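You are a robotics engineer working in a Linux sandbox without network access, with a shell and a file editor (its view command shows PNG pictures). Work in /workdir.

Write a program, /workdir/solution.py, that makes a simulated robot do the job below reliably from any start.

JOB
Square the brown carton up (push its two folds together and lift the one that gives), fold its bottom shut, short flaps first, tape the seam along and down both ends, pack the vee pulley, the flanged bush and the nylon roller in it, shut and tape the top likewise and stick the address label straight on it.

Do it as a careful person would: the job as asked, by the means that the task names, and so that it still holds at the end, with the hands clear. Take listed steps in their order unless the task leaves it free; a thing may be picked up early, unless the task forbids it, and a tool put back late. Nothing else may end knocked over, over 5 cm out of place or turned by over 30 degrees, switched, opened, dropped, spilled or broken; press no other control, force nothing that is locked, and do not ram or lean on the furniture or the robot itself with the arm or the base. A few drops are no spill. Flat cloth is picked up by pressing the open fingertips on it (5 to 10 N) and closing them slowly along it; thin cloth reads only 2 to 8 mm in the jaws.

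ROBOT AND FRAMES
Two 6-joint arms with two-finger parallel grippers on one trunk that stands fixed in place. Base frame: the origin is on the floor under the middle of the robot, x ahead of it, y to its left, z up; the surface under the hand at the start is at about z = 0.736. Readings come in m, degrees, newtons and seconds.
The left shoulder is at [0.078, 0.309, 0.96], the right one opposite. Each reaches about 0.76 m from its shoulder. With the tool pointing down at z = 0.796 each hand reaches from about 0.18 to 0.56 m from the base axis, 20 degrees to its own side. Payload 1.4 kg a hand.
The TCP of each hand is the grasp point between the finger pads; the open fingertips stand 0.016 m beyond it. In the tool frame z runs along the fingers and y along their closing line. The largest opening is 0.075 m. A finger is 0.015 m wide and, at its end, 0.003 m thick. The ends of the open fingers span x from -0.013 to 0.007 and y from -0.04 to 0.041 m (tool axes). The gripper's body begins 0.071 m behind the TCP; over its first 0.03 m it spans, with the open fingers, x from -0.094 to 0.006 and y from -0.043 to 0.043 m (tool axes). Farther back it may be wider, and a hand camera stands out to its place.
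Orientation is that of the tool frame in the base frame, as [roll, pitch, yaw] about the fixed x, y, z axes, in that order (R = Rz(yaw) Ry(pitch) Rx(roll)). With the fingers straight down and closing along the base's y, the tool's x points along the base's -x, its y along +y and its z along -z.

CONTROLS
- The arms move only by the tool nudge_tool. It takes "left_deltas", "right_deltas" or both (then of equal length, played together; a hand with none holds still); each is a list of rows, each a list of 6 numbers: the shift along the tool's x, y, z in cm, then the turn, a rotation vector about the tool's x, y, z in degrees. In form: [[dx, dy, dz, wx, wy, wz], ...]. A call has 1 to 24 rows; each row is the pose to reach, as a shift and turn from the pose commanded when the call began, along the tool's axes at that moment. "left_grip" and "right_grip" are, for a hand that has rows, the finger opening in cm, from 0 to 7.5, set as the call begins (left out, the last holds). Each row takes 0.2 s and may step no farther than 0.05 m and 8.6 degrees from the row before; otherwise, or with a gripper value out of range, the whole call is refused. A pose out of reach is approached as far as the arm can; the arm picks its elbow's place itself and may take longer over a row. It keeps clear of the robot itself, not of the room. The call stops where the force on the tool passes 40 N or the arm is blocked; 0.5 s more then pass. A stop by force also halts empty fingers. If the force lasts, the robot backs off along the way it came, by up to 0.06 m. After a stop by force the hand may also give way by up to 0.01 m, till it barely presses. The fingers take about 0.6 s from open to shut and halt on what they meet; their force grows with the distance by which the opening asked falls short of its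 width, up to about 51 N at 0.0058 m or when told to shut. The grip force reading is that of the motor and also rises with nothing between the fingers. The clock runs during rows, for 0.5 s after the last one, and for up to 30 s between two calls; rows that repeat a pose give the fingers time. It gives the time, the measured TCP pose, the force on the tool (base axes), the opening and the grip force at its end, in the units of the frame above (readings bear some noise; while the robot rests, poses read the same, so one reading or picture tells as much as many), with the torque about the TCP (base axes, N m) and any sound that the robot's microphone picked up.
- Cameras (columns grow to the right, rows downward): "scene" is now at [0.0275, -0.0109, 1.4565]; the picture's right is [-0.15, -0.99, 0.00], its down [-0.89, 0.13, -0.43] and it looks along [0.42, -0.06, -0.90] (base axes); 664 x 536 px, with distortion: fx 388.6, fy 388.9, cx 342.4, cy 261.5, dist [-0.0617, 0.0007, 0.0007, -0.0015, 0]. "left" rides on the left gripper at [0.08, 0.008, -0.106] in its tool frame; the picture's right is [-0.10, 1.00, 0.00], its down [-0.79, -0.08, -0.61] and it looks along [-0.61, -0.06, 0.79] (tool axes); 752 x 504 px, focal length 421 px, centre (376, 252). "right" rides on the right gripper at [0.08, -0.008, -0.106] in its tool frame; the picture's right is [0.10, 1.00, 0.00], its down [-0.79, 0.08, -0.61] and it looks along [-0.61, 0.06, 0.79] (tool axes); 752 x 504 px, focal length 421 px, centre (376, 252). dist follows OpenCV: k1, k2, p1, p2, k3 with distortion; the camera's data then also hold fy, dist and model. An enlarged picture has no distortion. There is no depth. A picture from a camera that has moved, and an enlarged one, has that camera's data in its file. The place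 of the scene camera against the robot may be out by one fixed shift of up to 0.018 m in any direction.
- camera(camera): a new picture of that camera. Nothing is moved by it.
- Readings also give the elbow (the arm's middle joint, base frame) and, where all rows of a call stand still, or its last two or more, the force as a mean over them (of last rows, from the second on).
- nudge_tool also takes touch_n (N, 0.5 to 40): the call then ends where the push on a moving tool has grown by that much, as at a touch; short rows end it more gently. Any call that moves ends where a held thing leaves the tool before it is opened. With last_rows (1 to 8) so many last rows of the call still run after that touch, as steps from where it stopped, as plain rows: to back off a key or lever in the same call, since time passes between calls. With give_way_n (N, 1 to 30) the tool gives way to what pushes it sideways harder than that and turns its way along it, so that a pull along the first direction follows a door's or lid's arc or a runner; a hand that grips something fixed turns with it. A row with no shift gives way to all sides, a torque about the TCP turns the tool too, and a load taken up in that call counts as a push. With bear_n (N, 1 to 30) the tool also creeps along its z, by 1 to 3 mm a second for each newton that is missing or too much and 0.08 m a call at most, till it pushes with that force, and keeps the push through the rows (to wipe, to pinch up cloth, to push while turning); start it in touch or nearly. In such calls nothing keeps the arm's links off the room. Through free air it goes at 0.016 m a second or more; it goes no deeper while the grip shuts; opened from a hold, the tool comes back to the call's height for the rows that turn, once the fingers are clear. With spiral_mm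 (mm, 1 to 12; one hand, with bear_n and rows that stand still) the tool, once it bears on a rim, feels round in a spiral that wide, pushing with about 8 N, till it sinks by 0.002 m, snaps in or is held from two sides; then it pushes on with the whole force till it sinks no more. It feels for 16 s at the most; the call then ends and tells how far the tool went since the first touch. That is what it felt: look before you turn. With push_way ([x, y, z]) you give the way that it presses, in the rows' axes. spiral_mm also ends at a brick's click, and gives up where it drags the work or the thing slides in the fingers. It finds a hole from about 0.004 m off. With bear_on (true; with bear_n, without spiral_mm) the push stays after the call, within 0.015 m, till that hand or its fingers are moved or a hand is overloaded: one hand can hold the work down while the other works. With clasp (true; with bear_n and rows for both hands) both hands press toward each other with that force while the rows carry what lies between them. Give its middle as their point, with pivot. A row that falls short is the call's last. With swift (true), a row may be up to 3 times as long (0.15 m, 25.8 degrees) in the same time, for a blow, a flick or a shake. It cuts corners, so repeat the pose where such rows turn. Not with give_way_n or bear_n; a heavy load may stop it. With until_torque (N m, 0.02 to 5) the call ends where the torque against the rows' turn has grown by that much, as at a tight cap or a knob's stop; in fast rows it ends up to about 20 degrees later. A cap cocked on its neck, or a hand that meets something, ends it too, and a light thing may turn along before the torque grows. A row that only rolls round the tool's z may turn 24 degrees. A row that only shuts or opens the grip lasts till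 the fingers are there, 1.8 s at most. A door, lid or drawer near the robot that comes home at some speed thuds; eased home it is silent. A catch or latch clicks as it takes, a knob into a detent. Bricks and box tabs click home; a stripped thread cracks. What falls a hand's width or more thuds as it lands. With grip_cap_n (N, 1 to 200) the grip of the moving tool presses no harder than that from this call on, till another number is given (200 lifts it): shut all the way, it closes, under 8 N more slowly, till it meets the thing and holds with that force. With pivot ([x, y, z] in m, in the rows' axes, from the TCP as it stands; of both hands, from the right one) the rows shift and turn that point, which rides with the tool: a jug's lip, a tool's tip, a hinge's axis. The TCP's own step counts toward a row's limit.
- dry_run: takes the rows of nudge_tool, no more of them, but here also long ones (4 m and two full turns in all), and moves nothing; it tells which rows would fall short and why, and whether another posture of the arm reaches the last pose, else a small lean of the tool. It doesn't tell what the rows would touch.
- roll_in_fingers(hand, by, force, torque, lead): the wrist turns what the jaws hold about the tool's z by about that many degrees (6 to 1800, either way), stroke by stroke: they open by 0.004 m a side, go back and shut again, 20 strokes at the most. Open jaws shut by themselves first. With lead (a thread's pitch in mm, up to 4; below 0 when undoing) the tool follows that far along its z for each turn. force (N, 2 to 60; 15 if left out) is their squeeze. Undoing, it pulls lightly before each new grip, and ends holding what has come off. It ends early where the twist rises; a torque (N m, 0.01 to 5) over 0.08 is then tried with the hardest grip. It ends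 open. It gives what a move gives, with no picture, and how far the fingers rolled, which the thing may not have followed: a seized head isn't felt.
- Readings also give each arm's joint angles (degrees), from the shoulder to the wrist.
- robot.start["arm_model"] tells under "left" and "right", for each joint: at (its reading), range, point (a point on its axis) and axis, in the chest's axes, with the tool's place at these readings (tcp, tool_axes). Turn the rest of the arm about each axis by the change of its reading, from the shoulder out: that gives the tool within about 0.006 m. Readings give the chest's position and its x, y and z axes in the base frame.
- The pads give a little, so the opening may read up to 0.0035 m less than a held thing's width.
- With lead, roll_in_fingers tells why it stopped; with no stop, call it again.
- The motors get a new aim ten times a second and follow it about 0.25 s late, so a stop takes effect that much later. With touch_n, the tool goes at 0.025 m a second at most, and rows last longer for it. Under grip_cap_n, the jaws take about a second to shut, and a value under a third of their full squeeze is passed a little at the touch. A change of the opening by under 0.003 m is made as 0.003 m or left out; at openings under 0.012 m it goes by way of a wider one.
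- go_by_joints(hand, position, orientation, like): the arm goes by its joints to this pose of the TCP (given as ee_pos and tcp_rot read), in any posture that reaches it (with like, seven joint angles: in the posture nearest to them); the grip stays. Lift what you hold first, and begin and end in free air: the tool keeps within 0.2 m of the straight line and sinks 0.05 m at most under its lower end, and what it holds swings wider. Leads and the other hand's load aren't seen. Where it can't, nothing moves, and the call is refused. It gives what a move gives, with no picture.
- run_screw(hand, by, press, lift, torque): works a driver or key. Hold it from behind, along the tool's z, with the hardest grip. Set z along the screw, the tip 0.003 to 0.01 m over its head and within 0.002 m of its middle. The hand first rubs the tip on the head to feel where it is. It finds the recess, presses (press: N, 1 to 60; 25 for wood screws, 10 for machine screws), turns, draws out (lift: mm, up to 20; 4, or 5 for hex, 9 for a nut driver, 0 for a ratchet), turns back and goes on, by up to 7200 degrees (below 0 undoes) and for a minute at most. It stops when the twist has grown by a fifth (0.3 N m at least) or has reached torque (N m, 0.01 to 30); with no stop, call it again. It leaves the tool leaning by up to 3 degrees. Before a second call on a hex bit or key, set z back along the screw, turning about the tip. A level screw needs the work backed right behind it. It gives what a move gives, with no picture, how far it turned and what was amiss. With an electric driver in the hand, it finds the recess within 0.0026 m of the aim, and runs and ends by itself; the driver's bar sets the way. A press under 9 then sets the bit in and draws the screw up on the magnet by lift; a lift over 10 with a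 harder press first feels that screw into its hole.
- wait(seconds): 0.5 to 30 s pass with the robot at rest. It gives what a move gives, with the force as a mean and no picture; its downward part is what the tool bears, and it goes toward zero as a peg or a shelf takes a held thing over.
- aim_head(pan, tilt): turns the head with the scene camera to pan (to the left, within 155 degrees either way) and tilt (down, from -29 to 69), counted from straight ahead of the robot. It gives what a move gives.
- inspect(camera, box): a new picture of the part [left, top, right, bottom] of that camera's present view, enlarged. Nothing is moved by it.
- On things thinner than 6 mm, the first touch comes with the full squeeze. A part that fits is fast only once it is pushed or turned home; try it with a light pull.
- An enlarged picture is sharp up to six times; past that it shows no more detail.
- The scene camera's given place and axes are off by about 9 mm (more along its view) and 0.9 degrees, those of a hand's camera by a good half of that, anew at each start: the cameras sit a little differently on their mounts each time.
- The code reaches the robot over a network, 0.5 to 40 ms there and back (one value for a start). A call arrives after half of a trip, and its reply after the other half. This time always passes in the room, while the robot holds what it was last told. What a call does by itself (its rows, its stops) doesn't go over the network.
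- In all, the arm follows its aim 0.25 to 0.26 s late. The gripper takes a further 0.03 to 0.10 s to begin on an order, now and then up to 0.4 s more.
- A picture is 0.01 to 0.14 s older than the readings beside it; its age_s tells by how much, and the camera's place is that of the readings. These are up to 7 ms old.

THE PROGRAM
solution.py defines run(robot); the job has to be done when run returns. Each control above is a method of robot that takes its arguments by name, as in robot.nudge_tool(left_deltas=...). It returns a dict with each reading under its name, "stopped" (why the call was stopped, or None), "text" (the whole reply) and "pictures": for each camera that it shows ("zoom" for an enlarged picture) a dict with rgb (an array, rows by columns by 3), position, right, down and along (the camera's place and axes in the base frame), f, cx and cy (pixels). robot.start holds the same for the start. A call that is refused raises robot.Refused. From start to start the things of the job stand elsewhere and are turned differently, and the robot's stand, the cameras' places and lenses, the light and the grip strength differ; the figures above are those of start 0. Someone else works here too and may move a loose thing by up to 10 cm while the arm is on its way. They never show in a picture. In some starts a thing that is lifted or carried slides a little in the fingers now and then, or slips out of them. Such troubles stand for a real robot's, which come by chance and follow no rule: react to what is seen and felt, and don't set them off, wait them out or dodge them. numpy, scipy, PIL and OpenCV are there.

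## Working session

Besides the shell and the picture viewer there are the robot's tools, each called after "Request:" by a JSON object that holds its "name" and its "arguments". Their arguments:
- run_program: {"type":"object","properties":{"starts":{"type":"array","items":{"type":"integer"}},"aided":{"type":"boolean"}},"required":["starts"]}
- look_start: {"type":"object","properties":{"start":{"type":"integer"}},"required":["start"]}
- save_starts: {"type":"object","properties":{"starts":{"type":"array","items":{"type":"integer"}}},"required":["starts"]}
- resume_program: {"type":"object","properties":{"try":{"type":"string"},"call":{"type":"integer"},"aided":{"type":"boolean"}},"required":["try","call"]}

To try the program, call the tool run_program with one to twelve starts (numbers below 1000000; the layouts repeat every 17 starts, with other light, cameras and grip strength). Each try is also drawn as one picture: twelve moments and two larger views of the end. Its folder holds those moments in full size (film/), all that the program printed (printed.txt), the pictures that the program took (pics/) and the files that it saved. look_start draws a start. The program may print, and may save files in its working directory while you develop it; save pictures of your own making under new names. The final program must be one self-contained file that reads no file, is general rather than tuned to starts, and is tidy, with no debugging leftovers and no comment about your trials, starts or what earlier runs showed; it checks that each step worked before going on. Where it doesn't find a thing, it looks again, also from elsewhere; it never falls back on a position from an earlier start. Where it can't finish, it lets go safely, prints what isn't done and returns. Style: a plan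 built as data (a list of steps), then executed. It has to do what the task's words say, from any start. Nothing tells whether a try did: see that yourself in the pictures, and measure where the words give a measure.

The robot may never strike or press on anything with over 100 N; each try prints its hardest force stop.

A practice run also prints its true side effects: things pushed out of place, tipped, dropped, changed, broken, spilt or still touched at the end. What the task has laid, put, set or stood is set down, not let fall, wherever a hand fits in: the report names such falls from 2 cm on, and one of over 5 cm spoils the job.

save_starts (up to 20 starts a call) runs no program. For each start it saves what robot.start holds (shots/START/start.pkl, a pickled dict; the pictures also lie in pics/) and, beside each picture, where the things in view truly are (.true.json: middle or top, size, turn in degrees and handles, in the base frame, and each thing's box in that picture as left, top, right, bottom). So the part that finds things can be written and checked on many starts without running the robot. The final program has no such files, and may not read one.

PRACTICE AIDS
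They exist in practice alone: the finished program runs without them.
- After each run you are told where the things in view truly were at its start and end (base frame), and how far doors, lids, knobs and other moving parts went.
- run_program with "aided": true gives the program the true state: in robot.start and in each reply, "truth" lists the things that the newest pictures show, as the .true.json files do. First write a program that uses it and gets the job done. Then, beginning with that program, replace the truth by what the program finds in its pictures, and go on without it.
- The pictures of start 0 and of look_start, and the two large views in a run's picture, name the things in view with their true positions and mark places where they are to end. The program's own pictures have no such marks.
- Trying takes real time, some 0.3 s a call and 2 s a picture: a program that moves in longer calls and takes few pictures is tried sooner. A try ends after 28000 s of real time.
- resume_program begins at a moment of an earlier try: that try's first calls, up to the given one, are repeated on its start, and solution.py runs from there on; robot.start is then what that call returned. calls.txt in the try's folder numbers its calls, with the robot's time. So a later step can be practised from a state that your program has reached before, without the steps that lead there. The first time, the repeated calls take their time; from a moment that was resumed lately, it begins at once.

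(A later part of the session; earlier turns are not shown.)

```bash
cd /workdir && cat src/job.py src/survey.py dev/debug.py
```

```text
# ---------------------------------------------------------------- what the robot knows


class Job:
    """The robot, and the things on the table as they were last seen."""

    PARKED = {"left": np.array([-25.0, -10, 100, 60, 90, 0]), "right": np.array([-50.0, -10, 100, 60, 90, 0])}

    def __init__(self, robot):
        self.robot, self.rig = robot, Rig(robot)
        self.eyes = Eyes(self.rig)
        self.table, self.edge, self.things = 0.74, None, {}

    @property
    def carton(self):
        return self.things["carton"]

    @carton.setter
    def carton(self, carton):
        self.things["carton"] = carton

    def room(self, *but, sunk=0.0):
        """Boxes for the table, the robot's stand, the neighbour's bench and all things but those named."""
        fixed = [block([-1, -2, 0], [2, 2, self.table - sunk]), block([-0.2, -0.42, 0.85], [0.15, 0.42, 0.9]),
                 block([0, 0.38, 0], [2, 2, self.table + 0.07]), block([0.6, 0.38, 0], [2, 2, self.table + 0.3])]
        return fixed + [b for name, thing in self.things.items() if name not in but for b in thing.boxes()]

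    def inset(self, point):
        """How far a point lies inside the table's edge."""
        return cv2.pointPolygonTest(self.edge, (float(point[0]), float(point[1])), True)

    def park(self, *hands):
        away = {h: self.PARKED[h.name] for h in hands or self.rig.hands if np.abs(h.q - self.PARKED[h.name]).max() > 5}
        if away:
            self.rig.travel(away, self.room())

    def others(self, view, *but):
        """A mask of the known things but those named."""
        hulls = [hull for name, thing in self.things.items() if name not in but for hull in thing.hulls()]
        if "label" in self.things and "label" not in but:
            hulls.append(corners(*self.things["label"].feeder()))
        return grown(view.outline(hulls), 3)

    def accept(self, name, fit, thing, least=0.6):
        """Take a thing's new place if the picture bears it out."""
        agreement, shown = fit.agreement(thing)
        fit_note(self, name, fit, thing, agreement, shown)  #D
        if agreement < least or shown < 0.25:
            raise Failed(f"the {name} is not to be seen")
        self.things[name] = thing
        return thing

    def see_carton(self, *guesses, skew=True, flaps=()):
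        """Find the carton near one of the guesses, with its skew and the angles of those flaps."""
        guesses = guesses or [self.carton]
        view, colours, arms = self.eyes.sight(guesses[0].centre, 0.62)
        fit = Fit((view, colours.brown, colours.wood | ~arms))

        def near(guess):
            def changed(x):
                moved = guess.but(centre=guess.centre + [*x[:2], 0], axes=turn(UP, x[2]) @ guess.axes, skew=max(Carton.FLAT, guess.skew + x[3]))
                return moved.folded(dict(zip(flaps, guess.flaps[list(flaps)] + x[4:]))).resting(self.table)
            return fit.best(changed, [0.015, 0.015, 5, 8 * skew] + [10] * len(flaps))

        return self.accept("carton", fit, max(map(near, guesses), key=fit.score), 0.7)

    def see_gun(self, hand=None):
        """Find the gun by its red hub and handle."""
        middle = self.things["gun"].foot if "gun" in self.things else None
        view, colours, arms = self.eyes.sight(middle, 0.55, hand)
        chart = Chart(self.table + 0.045, 0.002, y=(0.25, -0.85))
        reds = [oblong(rim) for rim in chart.patches(grown(view.sample(chart.points, colours.red.astype(np.uint8)), 1))[:2]]
        if len(reds) < 2:
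            raise Failed("the gun is not to be seen")
        hub, handle = (red[0] for red in sorted(reds, key=lambda red: red[2] / (red[3] + 1e-6)))
        axes = turn(UP, azimuth(hub - handle) - 12.5)
        guess = Gun((hub - axes @ Gun.ROLL) * [1, 1, 0] + self.table * UP, axes)
        fit = Fit((view, colours.red | colours.orange, colours.wood | ~arms))
        return self.accept("gun", fit, fit.best(guess.moved, [0.008, 0.008, 4]))

    def see_label(self):
        """Find the label as a white sheet with the dark feeder round its far end."""
        middle = self.things["label"].at(Label.HEIGHT * UP) if "label" in self.things else None
        view, colours, arms = self.eyes.sight(middle, 0.35)
        chart = Chart(self.table + Label.HEIGHT, 0.004, (0.85, 0.3), (0.3, -0.7))
        white, dark = (view.sample(chart.points, (mask & ~arms).astype(np.float32)) for mask in (colours.white, colours.light < -0.4))
        middle = chart.point(cv2.minMaxLoc(blur(white, 5) * blur(dark, 11))[3]) - Label.HEIGHT * UP
        fit = Fit((view, grown(grown(colours.white & ~arms, 4), -4), ~arms))
        found = [fit.best(Label(middle, turn(UP, yaw)).moved, [0.01, 0.01, 10]) for yaw in (-40, 0, 40)]
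        return self.accept("label", fit, max(found, key=fit.score))

    def see_part(self, name, hand=None):
        """Find a part by its colour and size: near where it was, or anywhere if it is not known."""
        part, known = PARTS[name], self.things.get(name)
        view, colours, arms = self.eyes.sight(known and known.foot, 0.35, hand)
        top = view.outline([np.c_[self.edge, np.full(len(self.edge), self.table)]]) > 0 if hand is None else True
        hidden = arms | self.others(view, *PARTS) | np.logical_not(top)
        own = (colours.warmth > part.warmth[0]) & (colours.warmth < part.warmth[1]) & ~colours.red & (colours.light > -0.9) & ~hidden
        chart = Chart(self.table + part.height / 2, 0.003, y=(0.33, -0.85))
        share = blur(view.sample(chart.points, own.astype(np.float32)), 4)
        if known:
            share *= np.linalg.norm(chart.points - known.foot, axis=2) < 0.14
        guess = part.placed(chart.point(cv2.minMaxLoc(share)[3]) - part.height / 2 * UP)
        like = (colours.brown if part.warmth[0] > 0 else colours.grey) & ~hidden
        fit = Fit((view, grown(grown(like, 3), -3), ~hidden))
        return self.accept(name, fit, fit.best(guess.moved, [0.005, 0.005]), 0.5)
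# ---------------------------------------------------------------- looking round

VIEWPOINTS = [
    ([65, 5, 130, -5, 120, -100], [0, 0, 130, 15, 60, 40]),
    ([60, 55, 40, 50, 95, -75], [5, 0, 95, 75, 100, 35]),
    ([65, 45, 45, 75, 110, 50], [5, 10, 85, 75, 55, -100]),
    ([50, 55, 60, 10, 70, 100], [10, 40, 45, 75, 60, -5]),
    ([5, 10, 130, 0, 55, 80], [60, 55, 45, 60, 120, -25]),
    ([10, 25, 70, 75, 65, -85], [65, 15, 120, 5, 115, -80]),
]


def find_furniture(job):
    """Find the table's edge and the leaflet."""
    view, colours, _ = job.eyes.sight()
    chart = Chart(job.table, 0.003, x=(1.3, 0.1))

    def largest(mask, gap):
        found = chart.patches(grown(grown(view.sample(chart.points, mask.astype(np.uint8)), gap), -gap))
        if not found:
            raise Failed("the table is not as expected")
        return found[0]

    job.edge = cv2.convexHull(largest(colours.wood & (colours.light > -0.4), -3)[:, :2].astype(np.float32))[:, 0]
    paper = (colours.light > 0.12) & (colours.warmth < -0.04) & (colours.warmth > -0.25)
    rim = largest(paper, 2)
    front = rim[rim[:, 0] < rim[:, 0].min() + 0.15]
    fit = Fit((view, view.outline([rim]) > 0, colours.wood))
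    guess = Leaflet([front[:, 0].min() + 0.02, (front[:, 1].min() + front[:, 1].max()) / 2, job.table])
    job.accept("leaflet", fit, fit.best(guess.moved, [0.02, 0.02, 8]), 0.3)


def calibrate(job):
    """Show the table to both hands' cameras in several postures, to learn where cameras, fingers and table truly are."""
    rig, eyes = job.rig, job.eyes
    job.park()
    eyes.aim(job.table)
    find_furniture(job)
    chart = Chart(job.table)
    above = np.zeros(chart.points.shape, np.uint8)
    for y in (0.1, -0.55, -0.2):
        view = eyes.look(np.array([0.5, y, job.table]), 0.65)
        inside = view.sample(chart.points, np.ones(view.rgb.shape[:2], np.float32)) > 0.999
        above[inside] = view.sample(chart.points)[inside]
    shots = {hand: [] for hand in rig.hands}
    for postures in VIEWPOINTS:
        rig.travel(dict(zip(rig.hands, np.array(postures, float))), job.room(sunk=-0.09), {hand: OPEN for hand in rig.hands})
        rig.wait(0.5)
        for hand in rig.hands:
            shots[hand].append((hand.q, eyes.picture(hand.name)))
    job.table = eyes.calibrate(chart, above, shots)
    rig.travel({hand: job.PARKED[hand.name] for hand in rig.hands}, job.room(sunk=-0.09))


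def find_flat_carton(job):
    view, colours, _ = job.eyes.sight()
    chart = Chart(job.table + 0.008, 0.003, (0.85, 0.15), (0.3, -0.8))
    patches = chart.patches(grown(grown(view.sample(chart.points, (colours.brown & ~colours.orange).astype(np.uint8)), -3), 5))
    if not patches:
        raise Failed("the carton is not to be seen")
    middle, yaw, _, _ = oblong(patches[0])
    u = heading(wrap(yaw + 90, 180) - 90)
    return job.see_carton(Carton(middle, frame(cross(u, UP), u), Carton.FLAT), skew=False)


def find_things(job):
    find_furniture(job)
    find_flat_carton(job)
    for _ in ("in the whole picture", "enlarged"):
        job.see_gun()
        job.see_label()
    for name in 2 * list(PARTS):
        job.see_part(name)
import pickle, json, time, sys
np.set_printoptions(precision=3, suppress=True, linewidth=170)
STD = set("stopped text clock truth pictures".split()) | {"chest position", "chest axes", "head pan, tilt"} | {
    f"{h}_{k}" for h in ("left", "right") for k in ("ee_pos", "tcp_rot", "ft_force", "wrist_torque", "finger_gap", "gripper_force", "joint angles", "elbow")}
LOG = []
def say(*a):
    LOG.append(f"{SPY.n if SPY else 0} " + " ".join(str(x) for x in a))
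    if globals().get("LOUD"): print(LOG[-1])
SPY = None
class Spy:
    def __init__(self, robot, base=0):
        global SPY
        SPY = self
        self._r, self.log, self.Refused, self.n = robot, [], robot.Refused, base
        self.start = dict(robot.start); self.truth, self.fresh, self.states, self.clock = {}, {}, {}, 0
        self._take(self.start)
    def _take(self, r):
        self.clock = r.get("clock", self.clock)
        if r.get("truth"):
            self.fresh = {t["name"]: t for t in r["truth"]}; self.truth.update(self.fresh)
    def __getattr__(self, name):
        if name.startswith("__"): raise AttributeError(name)
        def call(**kw):
            self.n += 1
            r = getattr(self._r, name)(**kw)
            self._take(r)
            for cam, pic in r.get("pictures", {}).items():
                if name in ("camera", "inspect") and not globals().get("DRY"):
                    stem = f"p{self.n:04d}_{kw['camera'][0]}{'z' if cam == 'zoom' else ''}"
                    cv2.imwrite(stem + ".png", np.asarray(pic["rgb"])[..., ::-1], [cv2.IMWRITE_PNG_COMPRESSION, 1])
                    json.dump({k: np.asarray(v).tolist() for k, v in pic.items() if k != "rgb"}, open(stem + ".json", "w"))
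            self.log.append((self.n, name, kw, {k: v for k, v in r.items() if k not in ("pictures", "text")}))
            extra = {k: v for k, v in r.items() if k not in STD and "joints allow" not in k and "stops so" not in k and "mean force" not in k and "stopped in" not in k}
            if name not in ("inspect", "camera") and (extra or r["stopped"]):
                say(f"! {name} stopped={str(r['stopped'])[:90]} {extra}"[:260])
            return r
        return call
    def save(self):
        pickle.dump(self.log, open("log.pkl", "wb")); pickle.dump(self.states, open("states.pkl", "wb")); open("say.txt", "w").write("\n".join(LOG) + "\n")

def freeze(o, memo):
    if isinstance(o, Spy): return ("@robot",)
    if isinstance(o, dict): return ("@dict", [(freeze(k, memo), freeze(v, memo)) for k, v in o.items()])
    if isinstance(o, (list, tuple, set)): return ("@" + type(o).__name__, [freeze(v, memo) for v in o])
    if type(o).__name__ in globals() and hasattr(o, "__dict__"):
        if id(o) in memo: return ("@ref", id(o))
        memo.add(id(o)); d = dict(o.__dict__)
        if "rgb" in d: d["rgb"] = d["rgb"].shape
        return ("@obj", id(o), type(o).__name__, freeze(d, memo))
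    return ("@raw", o)
def thaw(f, memo):
    k = f[0]
    if k == "@robot": return SPY
    if k == "@dict": return {thaw(a, memo): thaw(b, memo) for a, b in f[1]}
    if k in ("@list", "@tuple", "@set"): return {"@list": list, "@tuple": tuple, "@set": set}[k](thaw(v, memo) for v in f[1])
    if k == "@ref": return memo[f[1]]
    if k == "@obj":
        o = memo[f[1]] = globals()[f[2]].__new__(globals()[f[2]]); o.__dict__.update(thaw(f[3], memo))
        if "rgb" in o.__dict__: o.rgb = np.zeros(o.rgb, np.uint8)
        return o
    return f[1]
def step_note(job, index, what):
    SPY.states[index] = (SPY.n, pickle.dumps(freeze(job, set()))); say(f"== {index} {what} t={SPY.clock:.0f}"); SPY.save()

def true_carton(like):
    T = {n[13:]: t for n, t in SPY.fresh.items() if n.startswith("brown carton")}
    old = {n[13:]: t for n, t in SPY.truth.items() if n.startswith("brown carton")}
    th = [t["now"] if "back" not in n else 180 - t["now"] for n, t in list(T.items()) + list(old.items()) if "wall" in n]
    if not th: return None
    th = th[0]; model, names, P = Carton(np.zeros(3), np.eye(3), th), ["front", "right", "back", "left"], []
    for n, t in T.items():
        w = (n or "front wall").split()
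        if w[-1] == "wall": P.append((model.wall(names.index(w[0]))[0], t["centre"]))
        if w[-1] == "flap": P.append((model.flap(names.index(w[0]) + 4 * (w[1] == "top"))[0], t["pivot"]))
    if len(P) < 4: return None
    A, B = (np.array(x) for x in zip(*P))
    axes = Rot.align_vectors(B - B.mean(0), A - A.mean(0))[0].as_matrix(); centre = B.mean(0) - axes @ A.mean(0)
    sides = ["front", "right", "back", "left"]; ends = ["bottom", "top"]
    if axes[:, 2] @ like.n < 0:
        axes = axes * [1, -1, -1]; th = 180 - th; sides = ["back", "right", "front", "left"]; ends = ends[::-1]
    if axes[:, 0] @ like.u < 0:
        axes = axes * [-1, -1, 1]; sides = sides[2:] + sides[:2]
    return Carton(centre, axes, th, [old.get(f"{s} {e} flap", {"now": 0})["now"] for e in ends for s in sides])
def brief(c):
    return f"{c.centre.round(3)} az={azimuth(c.u if abs(c.u[2]) < 0.7 else cross(c.w, UP)):.0f} nz={np.degrees(np.arccos(np.clip(c.n[2], -1, 1))):.0f} th={c.skew:.0f} {c.flaps[:4].round().astype(int)}"
def mm(v): return (1000 * np.asarray(v)).round().astype(int)
def st(job, tag, pic=False, size=0.5):
    c = true_carton(job.carton); L, R = job.rig.hands
    lag = lambda h: mm(job.carton.axes.T @ (h.arm.fk(h.aim)[0] - h.arm.fk(h.q)[0]))
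    say(tag, c and brief(c), f"gaps {L.gap*1000:.0f} {R.gap*1000:.0f} lag", lag(L), lag(R))
    if pic and globals().get("PICS"):
        job.eyes.picture(pic) if isinstance(pic, str) else job.eyes.look((c or job.carton).centre + 0.03 * UP, size)
TRUE_NAMES = {"gun": "red tape gun", "label": "address label"}
def fit_note(job, name, fit, thing, agreement, shown):
    s = f"see {name} a={agreement:.2f} s={shown:.2f} "
    if name == "carton":
        c = true_carton(thing); s += brief(thing)
        if c: s += f" err {mm(thing.centre - c.centre)} {np.degrees(rotvec(thing.axes @ c.axes.T))[2]:.1f} th {thing.skew - c.skew:.0f} fl {(thing.flaps - c.flaps)[:4].round().astype(int)}"
    else:
        t = SPY.fresh.get(TRUE_NAMES.get(name, name)); s += f"{thing.foot.round(3)} {azimuth(thing.axes[:, 0]):.0f}"
        if t: s += f" err {mm((thing.at([0.0965 * (name == 'leaflet'), 0, 0]) - t['centre'])[:2])} {wrap(azimuth(thing.axes[:, 0]) - t['yaw'], 90) * (name not in PARTS):.1f}"
    say(s)
    if not globals().get("DRY"):
        for i, (view, like, unlike) in enumerate(fit.evidence):
            im = view.rgb.copy(); m = view.outline(thing.hulls()) > 0
            im[(like == 0) & (unlike == 0), 2] = 160; im[(like > 0) & ~grown(like, -1)] = 0, 255, 0; im[m & ~grown(m, -1)] = 255, 0, 0
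            cv2.imwrite(f"p{SPY.n:04d}_fit{i}.jpg", im[..., ::-1])
def plan_note(hand, planner, Q, miss, depth):
    off = max([np.degrees(np.arccos(np.clip(hand.arm.fk(q)[1] @ a @ b, -1, 1))) for q, g in zip(Q, planner.goals) for a, b, _ in g.along] + [0])
    if miss > 0.003 or depth > -0.003 or off > 12:
        f = sys._getframe(2)
        while f.f_code.co_name.startswith("<"): f = f.f_back
        say(f"plan {hand.name} in {f.f_code.co_name}: miss {1000*miss:.0f} depth {1000*depth:.0f} off {off:.0f}")
def calib_note(eyes, x, r, ties):
    t = SPY.truth.get("address label")
    say("calib ties", len(ties), "med", np.median(np.abs(r)).round(2), "tips", r[67:75].round(1), "max", np.abs(x).max().round(1), "table err", t and mm(0.74 + 0.007 * x[6] - t["centre"][2] + 0.075))
```

```bash
cd /workdir && cat dev/flaps.py dev/gun.py dev/turnover.py dev/pack.py dev/mk.py dev/fake.py dev/dry.py dev/tile.py
```

```text
# ---------------------------------------------------------------- flaps

OPEN = 0.075


def pinch_goal(carton, side, along, lean, angle=None, back=0.0, camera=1, force=(0, 0, 0), radius=0.06):
    """The fingers round a flap's free edge, leaning along its crease by that many degrees."""
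    hinge, axes = carton.flap(side, angle)
    tool = axes @ frame([-cos(lean), 0, sin(lean)], [0, 0, -camera])
    return Goal(hinge + axes @ [radius, 0, along] - back * tool[:, 2], oriented(tool, 1.0), local=TCP, force=force)


def short_side(hand):
    """A hand's short flap, where along its crease the hand works, and how it leans."""
    return (LEFT, 0.035, -5) if hand.side > 0 else (RIGHT, 0.018, -22)


def short_pinch(carton, hand, **options):
    return pinch_goal(carton, *short_side(hand), camera=-1, **options)


def pinch_shorts(job, hands):
    """Take hold of the short flaps, each with the hand on its side."""
    rig, carton = job.rig, job.see_carton()
    ways = {h: rig.plan(h, [short_pinch(carton, h, back=back) for back in (0.06, 0.0)], job.room, gap=OPEN) for h in hands}
    rig.travel({h: way[0] for h, way in ways.items()}, job.room + carton.panels(), grips={h: OPEN for h in hands})
    rig.follow({h: way[1:] for h, way in ways.items()}, step=0.015)
    rig.follow({h: way[1:] for h, way in ways.items()}, grips={h: 0 for h in hands}, grip_cap_n=200)


def set_square(job):
    """Bend the standing carton past square so that it stays square, and put it at the work place."""
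    rig = job.rig
    hands = rig.left, rig.right
    pinch_shorts(job, hands)
    job.st("pinched", False)
    carton = job.see_carton()
    centre = job.place + (carton.TALL / 2 + carton.FLAP) * UP

    def carry(*stages):
        cartons = [carton.but(centre=at, axes=turn(UP, seam), skew=skew, flaps=np.zeros(8)) for at, seam, skew in stages]
        rig.follow({h: rig.plan(h, [short_pinch(c, h) for c in cartons], job.room, seed=h.q) for h in hands}, step=0.015, swing=5)

    carry((carton.centre + 0.015 * UP, azimuth(carton.u), carton.skew + 10), (centre + 0.015 * UP, job.seam - 15, 100), (centre + 0.015 * UP, job.seam - 35, 140))
    job.st("over")
    rig.note(job.robot.wait(seconds=20))
    carry((centre + 0.015 * UP, job.seam - 15, 110), (centre - 0.004 * UP, job.seam, 90))
    job.st("square", False)


def push_goal(carton, hand, angle, inward=1, push=0.0, off=0.0, up=0.0):
    """One finger of the open hand against the short flap on its side, to push it in (1) or out (-1)."""
    side, along, lean = short_side(hand)
    hinge, upright = carton.flap(side, 0)
    axes = carton.flap(side, angle)[1]
    tool = upright @ frame([-cos(lean), 0, sin(lean)], EZ)
    finger = [-0.003, 0.04 * inward * np.sign(tool[:, 1] @ upright[:, 1]), 0.015]
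    below_edge = carton.flap(side, inward * max(inward * angle, 20))[1][:, 0] * np.interp(angle, [90, 135], [0.018, 0.03])
    point = hinge + axes @ [carton.FLAP, -0.002 * inward, along] - below_edge + upright @ [up, -off * inward, 0]
    return Goal(point, oriented(tool, 0.6), local=finger, force=push * (inward * axes[:, 1] - 0.25 * UP))


def push_short(job, hand, end, force):
    """Push a short flap round to that angle, while the other hand holds the opposite one."""
    rig, anchor, carton = job.rig, job.rig.other(hand), job.see_carton()
    start = carton.flaps[short_side(hand)[0]]
    inward = np.sign(end - start)
    goals = [push_goal(carton, hand, start, inward, off=0.022, up=up) for up in (0.055, 0)] + [push_goal(carton, hand, start, inward)]
    for angle in np.arange(end, start, -20 * inward)[::-1]:
        goals.append(push_goal(carton, hand, angle, inward, force * np.interp(abs(angle - start), [0, 20], [0.5, 1])))
    way = rig.plan(hand, goals, job.room, gap=OPEN)
    print(way[[0, -1]].round())
    rig.travel({hand: way[0]}, job.room + carton.panels(), grips={hand: OPEN})
    held = anchor.aim
    brace = [anchor.pushing(held, -0.7 * goal.force * [1, 1, 0] - UP) for goal in goals]
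    rig.follow({hand: way[1:6], anchor: brace[1:6]}, step=0.012); job.st("half")
    rig.follow({hand: way[6:], anchor: brace[6:-1] + [held]}, step=0.012); job.st("round", False)
    return carton


def let_go(job, hands, gap=OPEN, rise=0.06):
    rig = job.rig
    rig.play({h: [h.aim] for h in hands}, {h: gap for h in hands})
    rig.follow({h: rig.shifted(h, 0.02 * UP, rise * UP) for h in hands}, step=0.02)


def spread_flap(job):
    """Bend the near short flap outward, which makes room for the hand."""
    rig = job.rig
    pinch_shorts(job, [rig.right])
    push_short(job, rig.left, -100, 4)
    rig.note(job.robot.wait(seconds=8))
    let_go(job, [rig.left, rig.right], rise=0.09)


def tuck_short(job, hand):
    """Push a short flap in and clamp it to its wall, bent well past shut."""
    rig = job.rig
    if hand.opening < OPEN:
        let_go(job, [hand])
    carton = push_short(job, hand, 130, 5)
    side, along, _ = short_side(hand)
    hinge, upright = carton.flap(side, 0)
    clamp = Goal(hinge + upright @ [-0.034, 0.014, along], push_goal(carton, hand, 0).along, force=-4.5 * UP)
    rig.follow({hand: rig.plan(hand, [clamp], job.room, seed=hand.q)}, step=0.004, grips={hand: 0.024}, grip_cap_n=20, rest=4)
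    job.st("clamped")


def fold_shorts(job):
    rig = job.rig
    if rig.right.opening > 0:
        pinch_shorts(job, [rig.right])
    tuck_short(job, rig.left)
    tuck_short(job, rig.right)
    rig.note(job.robot.wait(seconds=12))
    let_go(job, [rig.left, rig.right], 0.055, 0.13)
    job.st("shorts")


def hold_shorts(job):
    """Keep both short flaps down with the open fingers of the right hand."""
    rig, right, carton = job.rig, job.rig.right, job.see_carton()
    tool = carton.axes @ frame([0, -sin(8), -cos(8)], -EY)
    goals = [Goal(carton.rim + carton.axes @ [0, -0.042, height], oriented(tool, 0.6), force=-press * UP) for height, press in ((0.11, 0), (0.03, 0), (-0.014, 2))]
    way = rig.plan(right, goals, job.room, gap=OPEN); print(way.round())
    rig.travel({right: way[0]}, job.room + carton.panels(), grips={right: OPEN})
    rig.follow({right: way[1:]}, step=0.015); job.st("holding")


def crease_long(job, side, helper=None):
    """Take a long flap by its near end and roll it almost shut; the helper leaves once it covers the short flaps."""
    rig, left, carton = job.rig, job.rig.left, job.see_carton()
    sign = 1 if side == BACK else -1

    def at(angle, press=0.0, back=0.0):
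        return pinch_goal(carton, side, -0.089 * sign, 68 * sign, angle, back, sign, -press * UP, 0.044)

    start = carton.flaps[side]
    way = rig.plan(left, [at(start, back=0.06), at(start), at(start, 4), at(15, 5), at(32, 6), at(50, 7), at(65, 8), at(80, 8), at(65, 3), at(45), at(45, back=0.06)], job.room, gap=0.02)
    print(way[[0, 1, 4, 7, -1]].round())
    rig.travel({left: way[0]}, job.room + carton.panels(), grips={left: 0.05})
    rig.follow({left: way[1:2]}, step=0.015)
    rig.grip(left, 0, grip_cap_n=200); job.st("pinched", False)
    if helper:
        hold_shorts(job)
    rig.follow({left: way[2:5]}, step=0.012, swing=5); job.st("32", bool(helper))
    if helper:
        rig.follow({helper: rig.shifted(helper, 0.03 * UP + 0.005 * carton.w, 0.08 * UP + 0.03 * carton.w, 0.14 * UP + 0.03 * carton.w + 0.06 * carton.u)}, step=0.02)
    rig.follow({left: way[5:8]}, step=0.012, swing=5); job.st("80")
    rig.note(job.robot.wait(seconds=10))
    rig.follow({left: way[8:10]}, step=0.012, swing=5)
    rig.grip(left, 0.03)
    rig.follow({left: way[10:]}, step=0.015); job.st("free", False)


def fold_longs(job):
    """Fold both long flaps shut and leave the left hand holding them down."""
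    rig, left, right = job.rig, job.rig.left, job.rig.right
    crease_long(job, FRONT, right)
    crease_long(job, BACK)
    job.st("roof")
    carton = job.see_carton()
    tool = carton.axes @ frame([sin(22), 0, -cos(22)], -EX)

    def at(height, press=0.0):
        return Goal(carton.rim - 0.04 * carton.u + height * UP, oriented(tool, 0.6), force=-press * UP)

    way = rig.plan(left, [at(0.09), at(0.04), at(0.02, 10), at(0.008, 16), at(0.004, 19)], job.room, gap=OPEN)
    rig.travel({left: way[0]}, job.room + carton.panels(), grips={left: OPEN})
    rig.follow({left: way[1:2]}, step=0.015); job.st("touch", False)
    rig.follow({left: way[2:3]}, step=0.012); job.st("down", False)
    rig.follow({left: way[3:4]}, step=0.01, grips={left: 0.05}); job.st("down", False)
    rig.follow({left: way[4:]}, step=0.01, grips={left: 0.035}); job.st("down")
    rig.note(job.robot.wait(seconds=10)); job.st("later", False)
# ---------------------------------------------------------------- the tape gun


class Gun:
    """The tape gun as it lies on its side: its middle and the heading of its nose.

    The constants are in its own axes: x to the nose, z up from the table.
    """

    GRIP = np.array([-0.05, -0.018, 0.023])
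    ROLL = np.array([0.033, 0.010, 0.029])
    ROLLER = np.array([0.141, -0.050, 0.029])
    MASS = np.array([0.021, -0.005, 0.027])
    WEIGHT, ROLLER_RADIUS = 4.3, 0.012
    BALLS = [(point, 0.032) for point in ROLL + [0.026 * heading(a) for a in range(0, 360, 60)]] + [((x, -0.018, 0.029), 0.019) for x in (-0.08, -0.11, -0.14)]

    def __init__(self, centre, yaw):
        self.centre, self.yaw, self.axes = np.array(centre, float), yaw, turn(UP, yaw)

    def at(self, point):
        return self.centre + self.axes @ point

    def boxes(self):
        return [ball(self.at(point), radius) for point, radius in self.BALLS + [(self.ROLLER, 0.03)]]

    @classmethod
    def in_hand(cls, point, camera=1):
        """A point of the held gun in the tool's axes; the hand's camera is on the nose's side (1) or the other (-1)."""
        return (point - cls.GRIP) * [camera, -camera, -1]

    def grip_goal(self, camera, height=0.0, force=(0, 0, 0)):
        return Goal(self.at(self.GRIP) + height * UP, oriented(frame(-UP, camera * self.axes[:, 0]), 1.0), local=TCP, force=force)


def take_gun(job, camera):
    rig, hand, gun = job.rig, job.rig.right, job.see_gun()
    way = rig.plan(hand, [gun.grip_goal(camera, height) for height in (0.09, 0.045, 0.0)], job.room[1:4], gap=OPEN)
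    print(way.round())
    rig.travel({hand: way[0]}, job.room + job.carton.panels(), grips={hand: OPEN})
    rig.follow({hand: way[1:]}, step=0.02)
    rig.grip(hand, 0, grip_cap_n=200)
    hand.load = [(*Gun.in_hand(point, camera), radius) for point, radius in Gun.BALLS]
    hand.burden = Gun.WEIGHT * UP, Gun.in_hand(Gun.MASS, camera)
    return gun


def lay_gun(job, gun, camera):
    rig, hand = job.rig, job.rig.right
    rig.follow({hand: rig.plan(hand, [gun.grip_goal(camera, 0.02)], job.room[1:4], seed=hand.q)}, step=0.02, swing=6)
    hand.load, hand.burden = [], (0 * UP, TCP)
    way = rig.plan(hand, [gun.grip_goal(camera, height) for height in (0.0, 0.09)], job.room[1:4], seed=hand.q)
    rig.follow({hand: way[:1]}, step=0.01)
    rig.grip(hand, OPEN)
    rig.follow({hand: way[1:]}, step=0.02)
    job.gun = gun


def ready_gun(job):
    """Turn the gun on the table so that the wrist can take it the way it is needed."""
    rig, hand = job.rig, job.rig.right
    gun = take_gun(job, -1)
    grip = gun.at(Gun.GRIP * [1, 1, 0])
    yaw = azimuth(hand.arm.point[0] - grip) - 105
    rig.follow({hand: rig.shifted(hand, 0.02 * UP)}, step=0.015)
    lay_gun(job, Gun(grip - turn(UP, yaw) @ (Gun.GRIP * [1, 1, 0]), yaw), -1)


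def roller_goal(carton, along, height, facing, pitch, force=0.0, off=0.0):
    """The roller on the carton's outline.

    It touches the point that lies so far along the seam and above the rim,
    where the surface faces that many degrees from up toward the far end. The
    gun leans by `pitch` toward the near end.
    """
    normal = carton.axes @ [sin(facing), 0, cos(facing)]
    tool = carton.axes @ frame(EY, [sin(pitch), 0, -cos(pitch)])
    point = carton.rim + carton.axes @ [along, 0, height] + (Gun.ROLLER_RADIUS + Carton.BOARD / 2 + off) * normal
    return Goal(point, [(EZ, tool[:, 2], 1.5), (EX, tool[:, 0], 0.5)], local=Gun.in_hand(Gun.ROLLER), force=-force * normal)
def tip_over(job, place, seam):
    """Clasp the carton by its long walls and roll it a quarter turn away from the robot."""
    rig, carton = job.rig, job.see_carton()
    hands = rig.left, rig.right
    level = frame(UP, cross(carton.w, UP))
    swing = wrap(seam - azimuth(level[:, 0]))

    spot = -0.012 * EZ - 0.025 * level[:, 0] @ carton.axes

    def rolled(share, clear):
        axes = turn(UP, share * swing) @ turn(carton.w, 90 * share) @ carton.axes
        moved = carton.but(centre=carton.centre + share * (place - carton.centre), axes=axes)
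        return moved.but(centre=moved.centre + (job.table + clear - moved.corners()[:, 2].min()) * UP)

    def at(hand, share, clear, squeeze, out=0.0):
        moved = rolled(share, clear)
        ahead = turn(UP, share * swing) @ level @ [cos(15 + 80 * share), 0, -sin(15 + 80 * share)]
        inward = -hand.side * moved.w
        tool = frame(ahead * cos(38) + inward * sin(38), cross(moved.w, ahead))
        return Goal(moved.centre + moved.axes @ spot - (carton.SHORT / 2 + 0.003 + out) * inward, oriented(tool, 0.3), force=squeeze * inward)

    stages = [(0, 0, 0, 0.035), (0, 0, 0), (0, 0, 7), (0, 0.025, 7)] + [(share, 0.025, 7) for share in (0.25, 0.5, 0.75, 1)]
    stages += [(1, -0.004, 7), (1, 0, 0), (1, 0.005, 0, 0.035)]
    ways = {h: rig.plan(h, [at(h, *stage) for stage in stages], job.room, gap=0) for h in hands}
    rig.travel({h: way[0] for h, way in ways.items()}, job.room + carton.panels(), grips={h: 0 for h in hands})
    rig.follow({h: way[1:3] for h, way in ways.items()}, step=0.01); job.st("clasped", False)
    rig.follow({h: way[3:6] for h, way in ways.items()}, step=0.015, swing=4); job.st("half")
    rig.follow({h: way[6:9] for h, way in ways.items()}, step=0.015, swing=4); job.st("down", False)
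    rig.follow({h: way[9:] for h, way in ways.items()}, step=0.01); job.st("free")
# ---------------------------------------------------------------- the parts


class Part:
    """One of the things to pack: its shape as a stack of (radius, top) and the height at which it is gripped."""

    PADS = np.array([-0.003, 0, 0.006])

    def __init__(self, name, stack, hold):
        self.name, self.stack, self.hold, self.foot = name, stack, hold, None
        self.radius, self.height = max(r for r, _ in stack), stack[-1][1]
        self.width = 2 * next(r for r, top in stack if top > hold)

    def boxes(self):
        return [box(self.foot + self.height / 2 * UP, np.eye(3), [0.4 * self.radius, 0.4 * self.radius, 0.002], 0.6 * self.radius)]

    def goal(self, foot, facing, lean, weight=0.5, **options):
        """The hand round the part, facing that azimuth and leaning back by that many degrees."""
        tool = turn(UP, facing) @ frame([sin(lean), 0, -cos(lean)], -EX)
        return Goal(foot + self.hold * UP, oriented(tool, weight), [(EY, UP, 2.0)], local=self.PADS, **options)


def pack(job, part, along, lean):
    rig, hand, carton = job.rig, job.rig.left, job.see_carton()
    room = job.room + [b for other in job.parts if other is not part for b in other.boxes()]
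    facing = azimuth(part.foot - hand.arm.point[0])
    way = rig.plan(hand, [part.goal(part.foot + h * UP, facing, lean) for h in (0.07, 0)], room + carton.panels(), gap=OPEN); print(way.round())
    rig.travel({hand: way[0]}, room + part.boxes() + carton.panels(), grips={hand: OPEN})
    shot(rig, "left")
    rig.follow({hand: way[1:]}, step=0.015)
    rig.grip(hand, 0, grip_cap_n=40); print("gap", hand.gap)
    hand.load = [(*Part.PADS, part.radius)]
    rig.follow({hand: way[:1]}, step=0.02)
    floor = carton.centre - (carton.TALL / 2 - 0.006) * UP
    stages = [(along - 0.025, 0.2), (along - 0.02, 0.14), (along - 0.008, 0.08), (along, 0.04), (along, 0)]
    way = rig.plan(hand, [part.goal(floor + a * carton.u + h * UP, azimuth(carton.u), lean) for a, h in stages], job.room, gap=part.width); print(way.round())
    rig.travel({hand: way[0]}, room + carton.panels())
    shot(rig, "left")
    rig.follow({hand: way[1:]}, step=0.015); job.st("in", size=0.4); print(job.robot.fresh.get(part.name), hand.gap)
    rig.grip(hand, min(OPEN, hand.gap + 0.012)); hand.load = []
    rig.follow({hand: way[-2::-1]}, step=0.02); job.st("out", False)
    t = job.robot.fresh.get(part.name); print(t and ((np.array(t["centre"]) - floor) @ carton.axes, t["tilt"]))
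    part.foot = floor + along * carton.u
#!/usr/bin/env python3
"""mk.py parts... [RUN:CALL]"""
import sys,pickle,glob
model=pickle.dumps(pickle.load(open('/workdir/shots/0/start.pkl','rb'))['arm_model']).hex()
src=''
for f in ['kin','motion','cam','devtools']+[a for a in sys.argv[1:] if ':' not in a]:
    src+=open(f'/workdir/dev/{f}.py').read().replace('@@MODEL@@',model)+'\n\n'
for a in sys.argv[1:]:
    if ':' in a:
        r,c=map(int,a.split(':'))
        st=pickle.load(open(glob.glob(f'/workdir/runs/{r:03d}_*/**/states.pkl',recursive=True)[0],'rb'))
        src+=f'BASE = {c}\nSTATE = "{st[c].hex()}"\n'
open('/workdir/solution.py','w').write(src)
exec(compile(src,'solution.py','exec'),{})
exec(open('/workdir/dev/off.py').read())
import time
class FakeRobot:
    class Refused(Exception): pass
    def __init__(self, run=None, call=None):
        self.start = dict(_d)
        if run:
            self.start.update([r for k, n, kw, r in pickle.load(open(rundir(run) + '/log.pkl', 'rb')) if k == call][0])
            self.fresh = self.truth = {t['name']: t for t in self.start.get('truth', [])}
def parts(*names):
    for f in names: exec(open(f'/workdir/dev/{f}.py').read(), globals())
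def clearance(hand, Q, boxes, gap):
    sh = hand.arm.shape(gap, hand.load); O = Obstacles(boxes)
    F = np.vstack([np.linspace(a, b, 6) for a, b in zip(Q, Q[1:])])
    return np.array([(O.distance(hand.arm.cover(hand.arm.chain(q), sh))[0] - sh[2]).min() for q in F]).reshape(-1, 6).min(1)
#!/usr/bin/env python3
"""dry.py RUN:CALL : run solution.py on a kinematic stand-in"""
import sys,pickle,glob,os,numpy as np,time
r,c=map(int,sys.argv[1].split(':'))
G={}; exec(compile(open('/workdir/solution.py').read(),'solution.py','exec'),G)
d=pickle.load(open('/workdir/shots/6/start.pkl','rb'))
d.update([x for k,n,kw,x in pickle.load(open(glob.glob(f'/workdir/runs/{r:03d}_*')[0]+'/log.pkl','rb')) if k==c][0])
rigs=[]; R0=G['Rig'].__init__
def init(self,robot): R0(self,robot); rigs.append(self)
G['Rig'].__init__=init
class Fake:
    class Refused(Exception): pass
    start=d; t=0
    def __getattr__(self,name):
        def call(**kw):
            o={k:v for k,v in d.items() if k in G['STD']}; o['stopped']=None; o['pictures']={}
            if name in('camera','inspect'): o['pictures']={**d['pictures'],'zoom':d['pictures']['scene']}
            if name=='nudge_tool': Fake.t+=0.5+0.2*max(len(kw.get(h+'_deltas',[])) for h in('left','right'))
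            if name=='wait': Fake.t+=kw['seconds']
            for h in (rigs[0].left,rigs[0].right):
                o[h.name+'_joint angles']=np.insert(h.aim,2,0); o[h.name+'_finger_gap']=h.opening
            return o
        return call
os.makedirs('/tmp/dry',exist_ok=True); os.chdir('/tmp/dry'); t=time.time()
G['run'](Fake()); print('sim s',Fake.t,'cpu',time.time()-t)
#!/usr/bin/env python3
"""tile.py RUN [cols] [scale] [call numbers or a-b ...] -> my/a.png"""
import sys,glob,os,re
from PIL import Image,ImageDraw
os.path.exists("/workdir/my/a.png") and os.remove("/workdir/my/a.png")
n,_,st=sys.argv[1].partition('_')
n=max(int(x.split('_')[0]) for x in os.listdir('/workdir/runs')) if n=='last' else int(n)
run=sorted(glob.glob(f'/workdir/runs/{n:03d}_start{st or "*"}'))[0]
cols=int(sys.argv[2]);sc=float(sys.argv[3])
fs=sorted(glob.glob(run+'/**/p[0-9]*.png',recursive=True))
num=lambda f:int(os.path.basename(f)[1:5])
sel=[]
for a in sys.argv[4:]:
    if '-' in a: x,y=map(int,a.split('-')); sel+=[f for f in fs if x<=num(f)<=y]
    else: sel+=[f for f in fs if num(f)==int(a)]
if len(sys.argv)<=4: sel=[f for f in fs if num(f)>0]
ims=[Image.open(f) for f in sel]
w=int(max(i.size[0] for i in ims)*sc);h=int(max(i.size[1] for i in ims)*sc)
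W=Image.new('RGB',(w*min(cols,len(ims)),h*((len(ims)+cols-1)//cols)))
for j,(f,im) in enumerate(zip(sel,ims)):
    im=im.resize((int(im.size[0]*sc),int(im.size[1]*sc)),Image.LANCZOS)
    d=ImageDraw.Draw(im);d.rectangle([0,0,62,12],fill='black');d.text((1,0),os.path.basename(f)[:-4],fill='yellow')
    W.paste(im,((j%cols)*w,(j//cols)*h))
W.save('/workdir/my/a.png');print(run,len(sel),W.size)
```

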